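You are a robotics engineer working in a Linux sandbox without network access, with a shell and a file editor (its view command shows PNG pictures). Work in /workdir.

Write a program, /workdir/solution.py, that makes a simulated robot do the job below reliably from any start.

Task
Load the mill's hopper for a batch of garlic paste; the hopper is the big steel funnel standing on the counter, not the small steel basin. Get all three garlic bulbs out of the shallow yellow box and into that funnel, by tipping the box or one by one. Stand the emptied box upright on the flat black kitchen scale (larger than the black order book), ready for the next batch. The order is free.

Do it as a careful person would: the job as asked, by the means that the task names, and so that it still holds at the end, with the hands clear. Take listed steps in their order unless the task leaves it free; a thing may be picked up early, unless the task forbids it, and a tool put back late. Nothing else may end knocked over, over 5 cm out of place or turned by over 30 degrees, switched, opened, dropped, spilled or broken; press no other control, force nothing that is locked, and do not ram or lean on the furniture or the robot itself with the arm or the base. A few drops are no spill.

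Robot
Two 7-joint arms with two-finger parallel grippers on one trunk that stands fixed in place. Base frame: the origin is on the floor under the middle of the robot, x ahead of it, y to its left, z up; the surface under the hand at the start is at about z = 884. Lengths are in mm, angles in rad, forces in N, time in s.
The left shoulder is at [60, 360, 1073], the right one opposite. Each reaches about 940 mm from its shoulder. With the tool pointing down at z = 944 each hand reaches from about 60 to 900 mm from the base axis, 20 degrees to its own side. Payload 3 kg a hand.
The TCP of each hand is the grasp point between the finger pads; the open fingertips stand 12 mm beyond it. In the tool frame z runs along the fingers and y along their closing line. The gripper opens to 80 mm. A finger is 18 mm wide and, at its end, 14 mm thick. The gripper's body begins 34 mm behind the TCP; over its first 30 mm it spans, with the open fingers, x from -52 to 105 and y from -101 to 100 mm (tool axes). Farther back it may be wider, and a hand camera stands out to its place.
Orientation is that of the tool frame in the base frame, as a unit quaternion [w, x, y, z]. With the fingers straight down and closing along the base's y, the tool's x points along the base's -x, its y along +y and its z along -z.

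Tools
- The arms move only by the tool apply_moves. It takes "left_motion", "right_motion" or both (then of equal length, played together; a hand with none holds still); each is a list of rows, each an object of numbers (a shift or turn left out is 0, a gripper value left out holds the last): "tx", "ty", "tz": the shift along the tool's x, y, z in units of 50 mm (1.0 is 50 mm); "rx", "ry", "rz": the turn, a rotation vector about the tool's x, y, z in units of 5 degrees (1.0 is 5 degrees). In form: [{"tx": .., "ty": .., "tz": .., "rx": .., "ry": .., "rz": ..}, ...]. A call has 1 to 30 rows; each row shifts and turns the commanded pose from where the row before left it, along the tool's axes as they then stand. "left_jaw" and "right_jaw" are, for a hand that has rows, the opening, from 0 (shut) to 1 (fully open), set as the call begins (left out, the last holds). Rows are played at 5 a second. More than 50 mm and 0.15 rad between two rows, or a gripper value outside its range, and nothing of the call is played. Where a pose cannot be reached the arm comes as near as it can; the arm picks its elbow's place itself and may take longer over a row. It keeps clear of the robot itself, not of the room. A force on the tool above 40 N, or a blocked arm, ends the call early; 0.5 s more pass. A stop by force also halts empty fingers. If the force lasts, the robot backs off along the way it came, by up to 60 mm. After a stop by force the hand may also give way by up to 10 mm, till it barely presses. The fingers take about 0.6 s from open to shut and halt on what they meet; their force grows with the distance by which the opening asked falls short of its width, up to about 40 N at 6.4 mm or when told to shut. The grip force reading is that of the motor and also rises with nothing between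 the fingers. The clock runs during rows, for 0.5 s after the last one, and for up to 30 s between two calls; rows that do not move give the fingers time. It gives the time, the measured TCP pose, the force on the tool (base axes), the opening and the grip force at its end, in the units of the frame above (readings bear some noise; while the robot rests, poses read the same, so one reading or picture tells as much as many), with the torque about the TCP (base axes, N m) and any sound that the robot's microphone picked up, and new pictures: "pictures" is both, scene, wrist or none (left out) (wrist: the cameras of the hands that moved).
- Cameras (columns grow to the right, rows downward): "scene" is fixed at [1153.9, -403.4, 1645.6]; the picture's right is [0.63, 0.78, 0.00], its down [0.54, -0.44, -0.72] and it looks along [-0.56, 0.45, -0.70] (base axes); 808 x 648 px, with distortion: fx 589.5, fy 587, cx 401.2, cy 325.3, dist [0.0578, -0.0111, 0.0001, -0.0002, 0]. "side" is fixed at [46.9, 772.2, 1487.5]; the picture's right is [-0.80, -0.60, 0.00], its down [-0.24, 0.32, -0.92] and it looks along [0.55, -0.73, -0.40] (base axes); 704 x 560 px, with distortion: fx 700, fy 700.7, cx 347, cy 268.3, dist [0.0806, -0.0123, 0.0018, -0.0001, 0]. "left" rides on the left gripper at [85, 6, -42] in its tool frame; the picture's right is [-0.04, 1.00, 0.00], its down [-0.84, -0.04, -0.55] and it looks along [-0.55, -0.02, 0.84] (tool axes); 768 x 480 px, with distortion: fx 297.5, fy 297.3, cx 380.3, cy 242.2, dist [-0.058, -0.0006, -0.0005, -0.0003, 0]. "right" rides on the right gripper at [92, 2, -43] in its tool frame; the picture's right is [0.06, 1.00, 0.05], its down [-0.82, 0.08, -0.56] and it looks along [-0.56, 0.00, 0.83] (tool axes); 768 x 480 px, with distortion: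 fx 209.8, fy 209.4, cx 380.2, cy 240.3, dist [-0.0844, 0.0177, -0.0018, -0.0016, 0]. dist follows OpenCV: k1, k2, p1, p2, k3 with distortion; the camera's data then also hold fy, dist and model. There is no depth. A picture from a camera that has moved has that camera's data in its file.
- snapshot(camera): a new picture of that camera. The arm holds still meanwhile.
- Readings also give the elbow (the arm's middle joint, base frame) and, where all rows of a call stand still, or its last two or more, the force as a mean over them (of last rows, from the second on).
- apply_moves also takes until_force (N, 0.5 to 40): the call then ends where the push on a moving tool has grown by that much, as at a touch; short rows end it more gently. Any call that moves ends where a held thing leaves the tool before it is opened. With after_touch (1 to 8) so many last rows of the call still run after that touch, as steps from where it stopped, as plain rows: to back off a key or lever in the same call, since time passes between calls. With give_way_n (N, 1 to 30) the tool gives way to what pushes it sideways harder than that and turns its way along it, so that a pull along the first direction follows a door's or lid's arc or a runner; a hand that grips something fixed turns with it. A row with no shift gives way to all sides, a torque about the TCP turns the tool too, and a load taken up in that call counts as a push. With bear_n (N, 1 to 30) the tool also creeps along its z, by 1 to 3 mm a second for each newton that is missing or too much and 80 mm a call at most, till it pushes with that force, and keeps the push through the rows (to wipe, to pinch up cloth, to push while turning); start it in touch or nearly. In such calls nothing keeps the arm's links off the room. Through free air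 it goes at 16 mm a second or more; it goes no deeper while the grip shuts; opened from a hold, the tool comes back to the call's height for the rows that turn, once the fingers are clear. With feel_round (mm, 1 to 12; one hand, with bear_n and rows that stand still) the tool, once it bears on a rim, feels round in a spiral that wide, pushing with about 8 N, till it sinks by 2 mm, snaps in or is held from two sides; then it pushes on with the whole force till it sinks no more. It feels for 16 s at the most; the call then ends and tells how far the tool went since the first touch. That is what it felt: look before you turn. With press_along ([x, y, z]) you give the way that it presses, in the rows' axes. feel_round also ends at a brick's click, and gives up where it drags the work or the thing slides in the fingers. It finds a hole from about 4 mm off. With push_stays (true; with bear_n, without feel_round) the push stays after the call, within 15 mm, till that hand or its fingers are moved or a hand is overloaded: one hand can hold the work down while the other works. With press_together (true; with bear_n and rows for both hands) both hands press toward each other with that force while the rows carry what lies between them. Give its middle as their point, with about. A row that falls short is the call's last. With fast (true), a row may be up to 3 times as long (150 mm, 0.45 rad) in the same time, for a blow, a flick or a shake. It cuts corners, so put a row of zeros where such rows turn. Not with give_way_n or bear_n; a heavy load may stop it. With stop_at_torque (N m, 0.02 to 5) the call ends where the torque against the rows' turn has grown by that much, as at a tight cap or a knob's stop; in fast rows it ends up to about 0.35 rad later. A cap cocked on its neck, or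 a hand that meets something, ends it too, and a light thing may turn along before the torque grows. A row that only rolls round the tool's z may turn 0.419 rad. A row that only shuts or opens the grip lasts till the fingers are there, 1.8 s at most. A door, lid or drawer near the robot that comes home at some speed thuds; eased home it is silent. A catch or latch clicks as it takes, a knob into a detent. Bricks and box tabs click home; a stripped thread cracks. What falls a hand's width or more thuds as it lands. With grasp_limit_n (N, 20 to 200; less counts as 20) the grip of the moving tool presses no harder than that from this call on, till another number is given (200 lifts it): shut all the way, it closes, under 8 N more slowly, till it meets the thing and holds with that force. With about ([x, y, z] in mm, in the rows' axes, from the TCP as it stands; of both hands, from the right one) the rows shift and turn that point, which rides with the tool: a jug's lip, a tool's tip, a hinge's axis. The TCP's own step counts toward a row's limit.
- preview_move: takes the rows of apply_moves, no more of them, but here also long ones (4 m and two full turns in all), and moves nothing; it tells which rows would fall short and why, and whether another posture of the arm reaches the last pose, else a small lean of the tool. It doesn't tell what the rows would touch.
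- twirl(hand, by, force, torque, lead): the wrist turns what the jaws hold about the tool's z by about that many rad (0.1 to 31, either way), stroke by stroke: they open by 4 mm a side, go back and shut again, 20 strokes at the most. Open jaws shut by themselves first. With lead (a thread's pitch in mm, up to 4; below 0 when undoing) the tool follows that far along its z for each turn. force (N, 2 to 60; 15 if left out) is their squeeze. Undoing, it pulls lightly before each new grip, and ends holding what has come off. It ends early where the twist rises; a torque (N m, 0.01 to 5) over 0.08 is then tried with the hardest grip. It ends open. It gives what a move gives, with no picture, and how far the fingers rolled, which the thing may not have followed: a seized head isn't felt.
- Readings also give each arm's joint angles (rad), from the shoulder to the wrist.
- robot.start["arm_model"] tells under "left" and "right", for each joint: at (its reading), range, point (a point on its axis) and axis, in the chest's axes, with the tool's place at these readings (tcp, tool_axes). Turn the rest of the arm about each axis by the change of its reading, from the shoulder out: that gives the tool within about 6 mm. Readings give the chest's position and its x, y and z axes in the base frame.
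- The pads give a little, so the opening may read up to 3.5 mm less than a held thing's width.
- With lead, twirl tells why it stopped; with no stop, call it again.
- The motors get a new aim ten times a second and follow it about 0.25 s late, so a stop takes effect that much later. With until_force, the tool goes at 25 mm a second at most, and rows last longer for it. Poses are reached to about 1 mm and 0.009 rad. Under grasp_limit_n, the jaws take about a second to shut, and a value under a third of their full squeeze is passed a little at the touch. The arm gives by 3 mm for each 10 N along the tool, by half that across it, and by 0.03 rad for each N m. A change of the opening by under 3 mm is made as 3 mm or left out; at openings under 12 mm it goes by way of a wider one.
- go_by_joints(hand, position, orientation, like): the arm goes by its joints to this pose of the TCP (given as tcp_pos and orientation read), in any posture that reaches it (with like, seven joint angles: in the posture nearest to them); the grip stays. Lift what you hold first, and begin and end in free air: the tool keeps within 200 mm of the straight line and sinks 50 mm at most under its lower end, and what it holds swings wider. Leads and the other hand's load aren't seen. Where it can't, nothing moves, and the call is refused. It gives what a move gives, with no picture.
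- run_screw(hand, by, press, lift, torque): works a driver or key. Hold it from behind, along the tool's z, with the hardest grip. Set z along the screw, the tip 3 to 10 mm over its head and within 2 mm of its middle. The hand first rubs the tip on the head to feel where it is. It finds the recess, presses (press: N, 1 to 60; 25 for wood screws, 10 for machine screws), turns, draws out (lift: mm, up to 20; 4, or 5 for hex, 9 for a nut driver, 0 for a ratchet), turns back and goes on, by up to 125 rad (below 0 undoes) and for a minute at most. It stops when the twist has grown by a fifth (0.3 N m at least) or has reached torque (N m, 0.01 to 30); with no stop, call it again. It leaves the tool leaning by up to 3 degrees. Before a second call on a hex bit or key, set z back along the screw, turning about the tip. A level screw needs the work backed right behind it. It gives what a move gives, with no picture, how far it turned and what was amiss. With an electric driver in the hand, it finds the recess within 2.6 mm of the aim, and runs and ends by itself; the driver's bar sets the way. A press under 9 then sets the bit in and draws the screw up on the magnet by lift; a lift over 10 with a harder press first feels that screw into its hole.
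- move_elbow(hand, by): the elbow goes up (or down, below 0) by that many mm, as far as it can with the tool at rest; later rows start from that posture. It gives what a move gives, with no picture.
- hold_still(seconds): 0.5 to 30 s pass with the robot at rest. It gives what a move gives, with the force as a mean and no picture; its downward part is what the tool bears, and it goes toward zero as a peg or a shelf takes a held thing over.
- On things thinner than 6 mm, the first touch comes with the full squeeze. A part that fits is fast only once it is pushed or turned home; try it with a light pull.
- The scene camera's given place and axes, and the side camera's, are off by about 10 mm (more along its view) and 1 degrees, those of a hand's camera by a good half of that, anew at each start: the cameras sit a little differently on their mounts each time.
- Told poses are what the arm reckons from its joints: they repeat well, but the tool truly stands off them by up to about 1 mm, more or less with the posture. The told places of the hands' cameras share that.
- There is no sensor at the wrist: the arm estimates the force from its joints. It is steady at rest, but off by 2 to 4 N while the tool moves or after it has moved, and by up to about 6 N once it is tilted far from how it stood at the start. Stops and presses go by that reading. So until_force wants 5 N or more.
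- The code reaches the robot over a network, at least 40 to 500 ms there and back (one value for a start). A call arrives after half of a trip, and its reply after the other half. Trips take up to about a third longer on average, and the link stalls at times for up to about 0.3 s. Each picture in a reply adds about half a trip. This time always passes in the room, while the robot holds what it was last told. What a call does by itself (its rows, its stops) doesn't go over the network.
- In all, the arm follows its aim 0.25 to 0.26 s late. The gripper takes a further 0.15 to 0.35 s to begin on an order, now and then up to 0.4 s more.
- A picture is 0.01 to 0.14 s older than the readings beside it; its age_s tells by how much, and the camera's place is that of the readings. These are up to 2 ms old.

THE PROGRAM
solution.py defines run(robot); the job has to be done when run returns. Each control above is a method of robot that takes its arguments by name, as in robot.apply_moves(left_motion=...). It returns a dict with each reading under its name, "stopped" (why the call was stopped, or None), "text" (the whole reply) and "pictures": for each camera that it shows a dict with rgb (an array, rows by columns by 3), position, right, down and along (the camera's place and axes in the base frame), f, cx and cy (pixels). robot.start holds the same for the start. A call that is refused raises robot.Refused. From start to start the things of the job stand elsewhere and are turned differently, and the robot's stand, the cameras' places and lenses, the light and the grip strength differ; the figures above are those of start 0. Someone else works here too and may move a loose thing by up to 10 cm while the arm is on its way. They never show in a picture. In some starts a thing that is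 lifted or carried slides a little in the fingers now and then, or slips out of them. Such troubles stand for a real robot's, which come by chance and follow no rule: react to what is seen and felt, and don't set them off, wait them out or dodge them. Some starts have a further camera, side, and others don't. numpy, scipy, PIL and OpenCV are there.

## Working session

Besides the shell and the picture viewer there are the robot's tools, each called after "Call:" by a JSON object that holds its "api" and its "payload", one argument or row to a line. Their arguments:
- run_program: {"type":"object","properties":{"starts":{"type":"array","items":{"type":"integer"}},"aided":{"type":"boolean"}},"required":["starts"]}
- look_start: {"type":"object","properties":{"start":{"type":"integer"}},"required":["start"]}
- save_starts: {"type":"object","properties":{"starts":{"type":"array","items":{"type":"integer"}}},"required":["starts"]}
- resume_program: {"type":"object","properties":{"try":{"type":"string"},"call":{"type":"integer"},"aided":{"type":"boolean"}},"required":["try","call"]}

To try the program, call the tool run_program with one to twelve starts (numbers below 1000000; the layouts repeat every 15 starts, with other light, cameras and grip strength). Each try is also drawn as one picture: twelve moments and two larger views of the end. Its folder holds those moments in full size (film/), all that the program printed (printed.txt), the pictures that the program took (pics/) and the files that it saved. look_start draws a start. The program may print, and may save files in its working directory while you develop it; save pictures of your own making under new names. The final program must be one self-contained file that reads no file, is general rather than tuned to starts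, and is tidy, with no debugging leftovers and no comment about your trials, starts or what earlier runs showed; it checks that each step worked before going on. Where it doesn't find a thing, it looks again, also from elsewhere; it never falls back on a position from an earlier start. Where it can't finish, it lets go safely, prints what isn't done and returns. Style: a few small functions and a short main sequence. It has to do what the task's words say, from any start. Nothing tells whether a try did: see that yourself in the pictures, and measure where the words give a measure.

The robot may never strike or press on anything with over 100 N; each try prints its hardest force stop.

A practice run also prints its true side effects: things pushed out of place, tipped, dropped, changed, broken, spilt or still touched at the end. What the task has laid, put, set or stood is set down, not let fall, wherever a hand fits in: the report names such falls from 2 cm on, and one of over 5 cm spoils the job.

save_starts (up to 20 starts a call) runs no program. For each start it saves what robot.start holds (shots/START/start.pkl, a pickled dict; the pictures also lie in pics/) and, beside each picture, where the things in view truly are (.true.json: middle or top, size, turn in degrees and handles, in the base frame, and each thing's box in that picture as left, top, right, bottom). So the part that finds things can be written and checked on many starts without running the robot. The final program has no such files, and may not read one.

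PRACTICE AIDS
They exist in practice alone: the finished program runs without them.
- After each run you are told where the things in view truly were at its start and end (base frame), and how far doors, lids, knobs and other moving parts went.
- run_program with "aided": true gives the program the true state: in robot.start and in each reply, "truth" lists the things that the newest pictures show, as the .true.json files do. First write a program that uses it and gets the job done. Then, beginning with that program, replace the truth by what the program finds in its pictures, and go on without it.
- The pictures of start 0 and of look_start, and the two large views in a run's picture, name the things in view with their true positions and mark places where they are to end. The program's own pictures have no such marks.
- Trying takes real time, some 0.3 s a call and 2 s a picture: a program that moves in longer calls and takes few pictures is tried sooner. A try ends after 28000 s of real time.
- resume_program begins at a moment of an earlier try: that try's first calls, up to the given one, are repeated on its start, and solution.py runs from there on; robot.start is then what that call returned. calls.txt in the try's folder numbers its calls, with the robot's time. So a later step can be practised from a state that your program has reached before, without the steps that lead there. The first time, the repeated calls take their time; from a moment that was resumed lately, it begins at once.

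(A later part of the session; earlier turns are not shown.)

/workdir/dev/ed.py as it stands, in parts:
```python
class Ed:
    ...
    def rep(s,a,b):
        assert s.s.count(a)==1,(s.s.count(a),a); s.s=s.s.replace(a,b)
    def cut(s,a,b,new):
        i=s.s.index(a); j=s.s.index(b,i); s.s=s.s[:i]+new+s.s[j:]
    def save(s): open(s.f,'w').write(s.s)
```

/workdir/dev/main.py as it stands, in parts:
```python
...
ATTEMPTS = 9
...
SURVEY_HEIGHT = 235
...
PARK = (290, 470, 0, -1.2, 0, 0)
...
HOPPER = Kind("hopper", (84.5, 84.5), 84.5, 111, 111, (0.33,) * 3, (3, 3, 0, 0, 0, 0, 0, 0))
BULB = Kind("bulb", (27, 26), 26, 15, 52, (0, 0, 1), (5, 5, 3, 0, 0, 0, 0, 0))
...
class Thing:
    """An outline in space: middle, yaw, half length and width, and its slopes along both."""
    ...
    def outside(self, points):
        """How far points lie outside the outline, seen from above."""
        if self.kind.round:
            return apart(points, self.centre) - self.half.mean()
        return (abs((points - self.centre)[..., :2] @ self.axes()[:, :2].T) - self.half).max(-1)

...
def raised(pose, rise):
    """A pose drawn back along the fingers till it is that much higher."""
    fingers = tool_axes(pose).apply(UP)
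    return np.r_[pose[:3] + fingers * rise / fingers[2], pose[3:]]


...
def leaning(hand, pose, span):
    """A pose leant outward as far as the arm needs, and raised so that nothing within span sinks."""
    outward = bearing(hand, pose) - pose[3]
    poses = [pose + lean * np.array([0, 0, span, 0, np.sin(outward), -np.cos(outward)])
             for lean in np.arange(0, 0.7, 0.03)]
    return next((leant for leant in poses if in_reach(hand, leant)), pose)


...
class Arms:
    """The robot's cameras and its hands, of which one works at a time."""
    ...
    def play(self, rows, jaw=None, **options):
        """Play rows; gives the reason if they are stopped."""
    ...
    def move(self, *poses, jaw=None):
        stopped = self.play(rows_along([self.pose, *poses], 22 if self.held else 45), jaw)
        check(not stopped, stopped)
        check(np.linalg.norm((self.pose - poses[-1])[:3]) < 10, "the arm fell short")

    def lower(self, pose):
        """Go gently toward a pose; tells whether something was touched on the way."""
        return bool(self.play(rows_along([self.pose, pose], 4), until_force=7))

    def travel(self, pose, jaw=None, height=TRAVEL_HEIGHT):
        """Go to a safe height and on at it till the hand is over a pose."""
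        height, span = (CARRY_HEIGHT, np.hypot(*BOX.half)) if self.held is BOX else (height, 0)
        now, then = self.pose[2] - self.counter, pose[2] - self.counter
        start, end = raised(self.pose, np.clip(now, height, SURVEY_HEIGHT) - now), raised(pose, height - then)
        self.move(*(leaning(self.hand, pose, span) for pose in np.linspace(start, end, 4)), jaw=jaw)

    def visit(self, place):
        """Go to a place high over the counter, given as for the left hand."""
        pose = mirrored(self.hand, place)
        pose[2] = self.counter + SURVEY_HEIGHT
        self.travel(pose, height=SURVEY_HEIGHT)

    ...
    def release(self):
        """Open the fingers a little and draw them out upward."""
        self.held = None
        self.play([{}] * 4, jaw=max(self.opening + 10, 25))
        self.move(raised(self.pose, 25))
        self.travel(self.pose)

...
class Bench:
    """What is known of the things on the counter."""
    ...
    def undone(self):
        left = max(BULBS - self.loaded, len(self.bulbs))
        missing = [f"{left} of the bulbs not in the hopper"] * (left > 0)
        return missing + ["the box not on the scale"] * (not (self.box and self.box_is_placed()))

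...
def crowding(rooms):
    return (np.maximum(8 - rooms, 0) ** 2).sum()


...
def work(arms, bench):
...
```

Call:
{"api": "resume_program", "payload": {
  "try": "020_start912349",
  "call": 135
}}

```text
start 912349: the program ran to its end; ended at 302 s after 4 calls; force stops 0; side effects: none; picture: runs/021_start912349/film.png
truly, at the start (base frame, mm): garlic bulb middle [774.0, -159.0, 909.0], turned -82.0 degrees; mill hopper middle [745.0, 324.0, 935.0], turned -91.0 degrees; garlic bulb middle [754.0, -20.0, 909.0], turned -82.0 degrees; garlic bulb middle [764.0, -89.0, 909.0], turned -82.0 degrees; yellow food box middle [764.0, -89.0, 895.0], turned 8.0 degrees; kitchen scale middle [463.0, -68.0, 889.0], turned -3.0 degrees; mug middle [731.0, -385.0, 936.0], turned -47.0 degrees; dish cloth middle [471.0, -382.0, 898.0], its own corners [[369.0, -335.0, 880.0], [439.0, -381.0, 880.0], [511.0, -374.0, 880.0], [485.0, -293.0, 880.0]], 27% lying open; kitchen scale tare button middle [513.0, -157.0, 899.0], slid to -0.0 (shut 0.0, open 2.0); ballpoint pen middle [572.0, 130.0, 885.0], turned -84.0 degrees; ballpoint pen middle [515.0, 370.0, 885.0], turned 1.0 degrees
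truly, at the end (base frame, mm): garlic bulb middle [533.0, -53.0, 927.0], turned 2.0 degrees; mill hopper middle [745.0, 324.0, 935.0], turned -91.0 degrees; garlic bulb middle [737.0, 322.0, 909.0], turned 8.0 degrees; garlic bulb middle [770.0, 331.0, 934.0], turned -64.0 degrees; yellow food box middle [464.0, -56.0, 913.0], turned 87.0 degrees; kitchen scale middle [463.0, -68.0, 889.0], turned -3.0 degrees; dish cloth middle [380.0, -558.0, 897.0], its own corners [[393.0, -457.0, 890.0], [410.0, -575.0, 880.0], [338.0, -668.0, 880.0], [323.0, -456.0, 880.0]], 34% lying open; ballpoint pen middle [515.0, 370.0, 885.0], turned 1.0 degrees; ballpoint pen middle [527.0, 415.0, 885.0], turned 6.0 degrees; order book cover middle [558.0, 481.0, 888.0], turned to -0.0 degrees (shut 0.0, open 170.0); order book middle [558.0, 481.0, 884.0], turned -86.0 degrees; dish cloth middle [471.0, -382.0, 898.0], its own corners [[369.0, -335.0, 880.0], [439.0, -381.0, 880.0], [511.0, -374.0, 880.0], [485.0, -293.0, 880.0]], 27% lying open; ballpoint pen middle [572.0, 130.0, 885.0], turned -84.0 degrees; steel basin middle [708.0, 682.0, 910.0], turned -91.0 degrees; tissue box middle [388.0, 488.0, 924.0], turned -87.0 degrees; kitchen scale tare button middle [513.0, -157.0, 899.0], slid to -0.0 (shut 0.0, open 2.0)
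truly, parts that move: kitchen scale tare button slides from 0 (shut) to 2 (open) mm: -0 at the start, -0 to -0 on the way, -0 at the end; order book cover turns from 0 (shut) to 170 (open) degrees: -0 at the start, -0 to -0 on the way, -0 at the end; top counter drawer slides from 0 (shut) to 460 (open) mm: 0 at the start, 0 to 0 on the way, 0 at the end
time_s: 297.7
left_tcp_pos: [765.7, 322.1, 1015.1]
left_orientation: [-0.001, 0.028, 1.0, -0.001]
left_contact_force: [-0.9, 0.0, 0.7]
left_ft_torque: [0.14, 0.01, -0.04]
left_opening: 42.8
left_gripper_force: 0.0
left_joint angles: [-2.457, -0.731, 2.262, 1.415, 0.571, 1.262, -0.298]
left_elbow: [294.0, 251.2, 1273.0]
right_tcp_pos: [289.9, -469.9, 1115.8]
right_orientation: [0.0, -0.565, 0.825, -0.001]
right_contact_force: [-2.3, -0.2, 0.2]
right_ft_torque: [0.11, -0.31, 0.19]
right_opening: 24.9
right_gripper_force: 0.1
right_joint angles: [-0.794, -1.058, 0.262, 2.761, 0.23, 1.426, -1.899]
right_elbow: [-90.1, -176.2, 1296.9]
left joints allow a turn about the tool's z of: [3.491, -2.443]
chest position: [0.3, 0.3, 1073.1]
chest axes: [[1.0, 0.0001, -0.0001], [-0.0001, 1.0, -0.0001], [0.0001, 0.0001, 1.0]]
heard: thud
stopped in row 3 (left hand): the held thing left the tool; the co
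298.7 7.8 0.0 None
299.8 0.0 0.2 None
300.9 0.0 0.1 None
302.1 0.0 0.1 None
```

```bash
cd /workdir; cp dev/main.py solution.py; cat dev/ed.py
```

```text
class Ed:
    def __init__(s,f='/workdir/dev/main.py'): s.f=f; s.s=open(f).read()
    def rep(s,a,b):
        assert s.s.count(a)==1,(s.s.count(a),a); s.s=s.s.replace(a,b)
    def cut(s,a,b,new):
        i=s.s.index(a); j=s.s.index(b,i); s.s=s.s[:i]+new+s.s[j:]
    def save(s): open(s.f,'w').write(s.s)
```

```bash
cd /workdir/dev; python - <<'E'
from ed import Ed
e=Ed()
e.cut('''    def put_back(self):''','''# ---------------------------------------------------------------- the work''','''    def still_holds(self):
        """Whether something is between the fingers, once these have had time to shut."""
        self.play([{}] * 15)
        return self.opening > 1

    def put_back(self):
        self.travel(self.taken_at)
        self.move(raised(self.taken_at, 30))
        self.lower(self.taken_at)


''')
e.cut('''def run(robot):''','''    with suppress(Trouble):
        arms.visit(PARK)''','''def recover(arms, bench):
    """Put back what is still held, or count a bulb that has slipped into the hopper; get clear."""
    with suppress(Trouble):
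        if arms.held and arms.still_holds():
            arms.put_back()
        elif arms.held is BULB and bench.hopper.outside(arms.pose) < 0:
            bench.loaded += 1
    with suppress(Trouble):
        arms.release()


def run(robot):
    arms, bench = Arms(robot), Bench()
    while bench.troubles < ATTEMPTS:
        try:
            work(arms, bench)
            break
        except Trouble as trouble:
            print("Trouble:", trouble)
            bench.troubles += 1
            recover(arms, bench)
''')
e.rep('of the bulbs not in the hopper','of the bulbs not known to be in the hopper')
e.rep('''        start, end = raised(self.pose, np.clip(now, height, SURVEY_HEIGHT) - now), raised(pose, height - then)
        self.move(*(leaning(self.hand, pose, span) for pose in np.linspace(start, end, 4)), jaw=jaw)
''','''        start = raised(self.pose, np.clip(now, height, SURVEY_HEIGHT) - now)
        way = np.linspace(start, raised(pose, height - then), 4)
        self.move(*(leaning(self.hand, stage, span) for stage in way), jaw=jaw)
''')
e.rep('''            options.append((crowding(rooms) + effort + lever + abs(along) + 300 * abs(pitch), hand, grasp, turn))
''','''            cost = crowding(rooms) + effort + lever + abs(along) + 300 * abs(pitch)
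            options.append((cost, hand, grasp, turn))
''')
e.rep('''def work(arms, bench):
''','''def work(arms, bench):
    """Do what is left of the job; the box goes first if its bulbs are hard to reach where it is."""
''')
e.save()
E
diff main_v2.py main.py; cp main.py ../solution.py; cd ..; python -c "import solution"; rm -rf __pycache__
```

```text
494,495c494,496
<         start, end = raised(self.pose, np.clip(now, height, SURVEY_HEIGHT) - now), raised(pose, height - then)
<         self.move(*(leaning(self.hand, pose, span) for pose in np.linspace(start, end, 4)), jaw=jaw)
---
>         start = raised(self.pose, np.clip(now, height, SURVEY_HEIGHT) - now)
>         way = np.linspace(start, raised(pose, height - then), 4)
>         self.move(*(leaning(self.hand, stage, span) for stage in way), jaw=jaw)
520a522,526
>     def still_holds(self):
>         """Whether something is between the fingers, once these have had time to shut."""
>         self.play([{}] * 15)
>         return self.opening > 1
> 
522,529c528,530
<         """Return what the hand still holds to where it was taken, and get clear."""
<         with suppress(Trouble):
<             if self.held and self.opening > 1:
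<                 self.travel(self.taken_at)
<                 self.move(raised(self.taken_at, 30))
<                 self.lower(self.taken_at)
<         with suppress(Trouble):
<             self.release()
---
>         self.travel(self.taken_at)
>         self.move(raised(self.taken_at, 30))
>         self.lower(self.taken_at)
563c564
<         missing = [f"{left} of the bulbs not in the hopper"] * (left > 0)
---
>         missing = [f"{left} of the bulbs not known to be in the hopper"] * (left > 0)
712c713,714
<             options.append((crowding(rooms) + effort + lever + abs(along) + 300 * abs(pitch), hand, grasp, turn))
---
>             cost = crowding(rooms) + effort + lever + abs(along) + 300 * abs(pitch)
>             options.append((cost, hand, grasp, turn))
755a758
>     """Do what is left of the job; the box goes first if its bulbs are hard to reach where it is."""
769a773,783
> def recover(arms, bench):
>     """Put back what is still held, or count a bulb that has slipped into the hopper; get clear."""
>     with suppress(Trouble):
>         if arms.held and arms.still_holds():
>             arms.put_back()
>         elif arms.held is BULB and bench.hopper.outside(arms.pose) < 0:
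>             bench.loaded += 1
>     with suppress(Trouble):
>         arms.release()
> 
> 
779,781c793
<             if arms.held is BULB and arms.opening < 1 and bench.hopper.outside(arms.pose) < 0:
<                 bench.loaded += 1
<             arms.put_back()
---
>             recover(arms, bench)
```

Call:
{"api": "run_program", "payload": {
  "starts": [912349]
}}

```text
start 912349: the program ran to its end; ended at 265 s after 128 calls; force stops 0; side effects: none; picture: runs/022_start912349/film.png
truly, at the start (base frame, mm): garlic bulb middle [774.0, -159.0, 909.0], turned -82.0 degrees; mill hopper middle [745.0, 324.0, 935.0], turned -91.0 degrees; garlic bulb middle [754.0, -20.0, 909.0], turned -82.0 degrees; garlic bulb middle [764.0, -89.0, 909.0], turned -82.0 degrees; yellow food box middle [764.0, -89.0, 895.0], turned 8.0 degrees; kitchen scale middle [463.0, -68.0, 889.0], turned -3.0 degrees; mug middle [731.0, -385.0, 936.0], turned -47.0 degrees; dish cloth middle [471.0, -382.0, 898.0], its own corners [[369.0, -335.0, 880.0], [439.0, -381.0, 880.0], [511.0, -374.0, 880.0], [485.0, -293.0, 880.0]], 27% lying open; kitchen scale tare button middle [513.0, -157.0, 899.0], slid to -0.0 (shut 0.0, open 2.0); ballpoint pen middle [572.0, 130.0, 885.0], turned -84.0 degrees; ballpoint pen middle [515.0, 370.0, 885.0], turned 1.0 degrees
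truly, at the end (base frame, mm): garlic bulb middle [713.0, 320.0, 955.0], turned -10.0 degrees; mill hopper middle [745.0, 324.0, 935.0], turned -91.0 degrees; garlic bulb middle [737.0, 322.0, 909.0], turned -1.0 degrees; garlic bulb middle [772.0, 322.0, 934.0], turned -15.0 degrees; yellow food box middle [463.0, -55.0, 913.0], turned 87.0 degrees; kitchen scale middle [463.0, -68.0, 889.0], turned -3.0 degrees; tissue box middle [388.0, 488.0, 924.0], turned -87.0 degrees; dish cloth middle [380.0, -558.0, 897.0], its own corners [[393.0, -457.0, 890.0], [410.0, -575.0, 880.0], [338.0, -668.0, 880.0], [323.0, -456.0, 880.0]], 34% lying open; tissue box middle [402.0, 625.0, 924.0], turned -88.0 degrees; dish cloth middle [471.0, -382.0, 898.0], its own corners [[369.0, -335.0, 880.0], [439.0, -381.0, 880.0], [511.0, -374.0, 880.0], [485.0, -293.0, 880.0]], 27% lying open; ballpoint pen middle [527.0, 415.0, 885.0], turned 6.0 degrees; ballpoint pen middle [515.0, 370.0, 885.0], turned 1.0 degrees; order book cover middle [558.0, 481.0, 888.0], turned to -0.0 degrees (shut 0.0, open 170.0); order book middle [558.0, 481.0, 884.0], turned -86.0 degrees; kitchen scale tare button middle [513.0, -157.0, 899.0], slid to -0.0 (shut 0.0, open 2.0)
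truly, parts that move: kitchen scale tare button slides from 0 (shut) to 2 (open) mm: -0 at the start, -0 to -0 on the way, -0 at the end; order book cover turns from 0 (shut) to 170 (open) degrees: -0 at the start, -0 to -0 on the way, -0 at the end; top counter drawer slides from 0 (shut) to 460 (open) mm: 0 at the start, 0 to 0 on the way, 0 at the end
Done.
```

```bash
cd /workdir; cat dev/main.py - > solution.py <<'E'


def run(robot):
    arms = Arms.__new__(Arms)
    arms.robot, arms.now, arms.hand, arms.held, arms.counter = robot, robot.start, "left", BULB, 880.0
    arms.mounts = {n: np.zeros(6) for n in ("left", "right", "scene", "side")}
    arms.fixed_cameras = ["scene", "side"]
    bench = Bench()
    bench.hopper, bench.loaded, bench.troubles = Thing(HOPPER, [745, 324, 991]), 1, 1
    recover(arms, bench)
    print("loaded", bench.loaded, "held", arms.held, arms.pose, arms.opening)
    arms.taken_at = None
    robot.start["pictures"] = {}
    work(arms, bench)
    arms.visit(PARK)
    print(bench.undone())
E
```

```text
(no output)
```

Call:
{"api": "resume_program", "payload": {
  "try": "020_start912349",
  "call": 135
}}

```text
start 912349: the program crashed; ended at 302 s after 1 calls; force stops 0; side effects: garlic is still touched; picture: runs/023_start912349/film.png
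truly, at the start (base frame, mm): garlic bulb middle [774.0, -159.0, 909.0], turned -82.0 degrees; mill hopper middle [745.0, 324.0, 935.0], turned -91.0 degrees; garlic bulb middle [754.0, -20.0, 909.0], turned -82.0 degrees; garlic bulb middle [764.0, -89.0, 909.0], turned -82.0 degrees; yellow food box middle [764.0, -89.0, 895.0], turned 8.0 degrees; kitchen scale middle [463.0, -68.0, 889.0], turned -3.0 degrees; mug middle [731.0, -385.0, 936.0], turned -47.0 degrees; dish cloth middle [471.0, -382.0, 898.0], its own corners [[369.0, -335.0, 880.0], [439.0, -381.0, 880.0], [511.0, -374.0, 880.0], [485.0, -293.0, 880.0]], 27% lying open; kitchen scale tare button middle [513.0, -157.0, 899.0], slid to -0.0 (shut 0.0, open 2.0); ballpoint pen middle [572.0, 130.0, 885.0], turned -84.0 degrees; ballpoint pen middle [515.0, 370.0, 885.0], turned 1.0 degrees
truly, at the end (base frame, mm): garlic bulb middle [533.0, -53.0, 927.0], turned 2.0 degrees; mill hopper middle [745.0, 324.0, 935.0], turned -91.0 degrees; garlic bulb middle [748.0, 322.0, 909.0], turned 10.0 degrees; garlic bulb middle [767.0, 320.0, 990.0], turned -22.0 degrees; yellow food box middle [464.0, -56.0, 913.0], turned 87.0 degrees; kitchen scale middle [463.0, -68.0, 889.0], turned -3.0 degrees; dish cloth middle [380.0, -558.0, 897.0], its own corners [[393.0, -457.0, 890.0], [410.0, -575.0, 880.0], [338.0, -668.0, 880.0], [323.0, -456.0, 880.0]], 34% lying open; ballpoint pen middle [515.0, 370.0, 885.0], turned 1.0 degrees; ballpoint pen middle [527.0, 415.0, 885.0], turned 6.0 degrees; order book cover middle [558.0, 481.0, 888.0], turned to -0.0 degrees (shut 0.0, open 170.0); order book middle [558.0, 481.0, 884.0], turned -86.0 degrees; ballpoint pen middle [572.0, 130.0, 885.0], turned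 -84.0 degrees; dish cloth middle [471.0, -382.0, 898.0], its own corners [[369.0, -335.0, 880.0], [439.0, -381.0, 880.0], [511.0, -374.0, 880.0], [485.0, -293.0, 880.0]], 27% lying open; steel basin middle [708.0, 682.0, 910.0], turned -91.0 degrees; tissue box middle [388.0, 488.0, 924.0], turned -87.0 degrees; kitchen scale tare button middle [513.0, -157.0, 899.0], slid to -0.0 (shut 0.0, open 2.0)
truly, parts that move: kitchen scale tare button slides from 0 (shut) to 2 (open) mm: -0 at the start, -0 to -0 on the way, -0 at the end; order book cover turns from 0 (shut) to 170 (open) degrees: -0 at the start, -0 to -0 on the way, -0 at the end
Traceback (most recent call last):
  File "solution.py", line 806, in run
    recover(arms, bench)
    ~~~~~~~^^^^^^^^^^^^^
  File "solution.py", line 777, in recover
    arms.put_back()
    ~~~~~~~~~~~~~^^
  File "solution.py", line 528, in put_back
    self.travel(self.taken_at)
                ^^^^^^^^^^^^^
AttributeError: 'Arms' object has no attribute 'taken_at'
```

```bash
cd /workdir; cp dev/main.py solution.py; md5sum solution.py; tail -32 solution.py
```

```text
7210a4b90c1a701f7e7a613462141354  solution.py
        load_bulb(arms, bench)
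    if bench.box_is_placed():
        inspect_box(arms, bench)
    else:
        place_box(arms, bench)
    check(bench.loaded >= BULBS, "a bulb is not in sight")


def recover(arms, bench):
    """Put back what is still held, or count a bulb that has slipped into the hopper; get clear."""
    with suppress(Trouble):
        if arms.held and arms.still_holds():
            arms.put_back()
        elif arms.held is BULB and bench.hopper.outside(arms.pose) < 0:
            bench.loaded += 1
    with suppress(Trouble):
        arms.release()


def run(robot):
    arms, bench = Arms(robot), Bench()
    while bench.troubles < ATTEMPTS:
        try:
            work(arms, bench)
            break
        except Trouble as trouble:
            print("Trouble:", trouble)
            bench.troubles += 1
            recover(arms, bench)
    with suppress(Trouble):
        arms.visit(PARK)
    print("Not done: " + ", ".join(bench.undone()) if bench.undone() else "Done.")
```

```bash
cd /workdir/dev; cat > t30.py <<'E'
import numpy as np
from main import *
class Fake:
    class Refused(Exception): pass
    def __init__(s):
        s.t=0; s.pos=np.array([765.7,322.1,1015.1]); s.R=Rotation.from_quat([0.028,1.0,-0.001,-0.001]); s.jaw=None; s.start=s.read()
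    def read(s):
        op=np.interp(s.t,[0,1.0,2.1],[42.8,7.8,0.0]) if s.jaw is None else 80*s.jaw
        return dict(left_tcp_pos=s.pos.tolist(),left_orientation=np.roll(s.R.as_quat(),1).tolist(),left_opening=op,stopped=None)
    def apply_moves(s,left_motion,left_jaw=None,**k):
        for r in left_motion:
            s.pos=s.pos+s.R.apply([50*r.get(a,0) for a in('tx','ty','tz')]); s.R=s.R*Rotation.from_rotvec([5*r.get(a,0) for a in('rx','ry','rz')],degrees=True)
        s.t+=0.2*len(left_motion)+0.5
        if left_jaw is not None: s.jaw=left_jaw
        r=s.read(); print(len(left_motion),np.round(s.pos),r['left_opening']); return r
robot=Fake()
arms=Arms.__new__(Arms); arms.robot,arms.now,arms.hand,arms.held,arms.counter=robot,robot.start,'left',BULB,880.0
bench=Bench(); bench.hopper,bench.loaded=Thing(HOPPER,[745,324,991]),1
recover(arms,bench); print(bench.loaded,arms.held)
E
python t30.py; cmp main.py ../solution.py && echo same
```

```text
15 [ 766.  322. 1015.] 0.0
4 [ 766.  322. 1015.] 25.0
2 [ 766.  322. 1040.] 25.0
5 [ 766.  322. 1070.] 25.0
2 None
same
```

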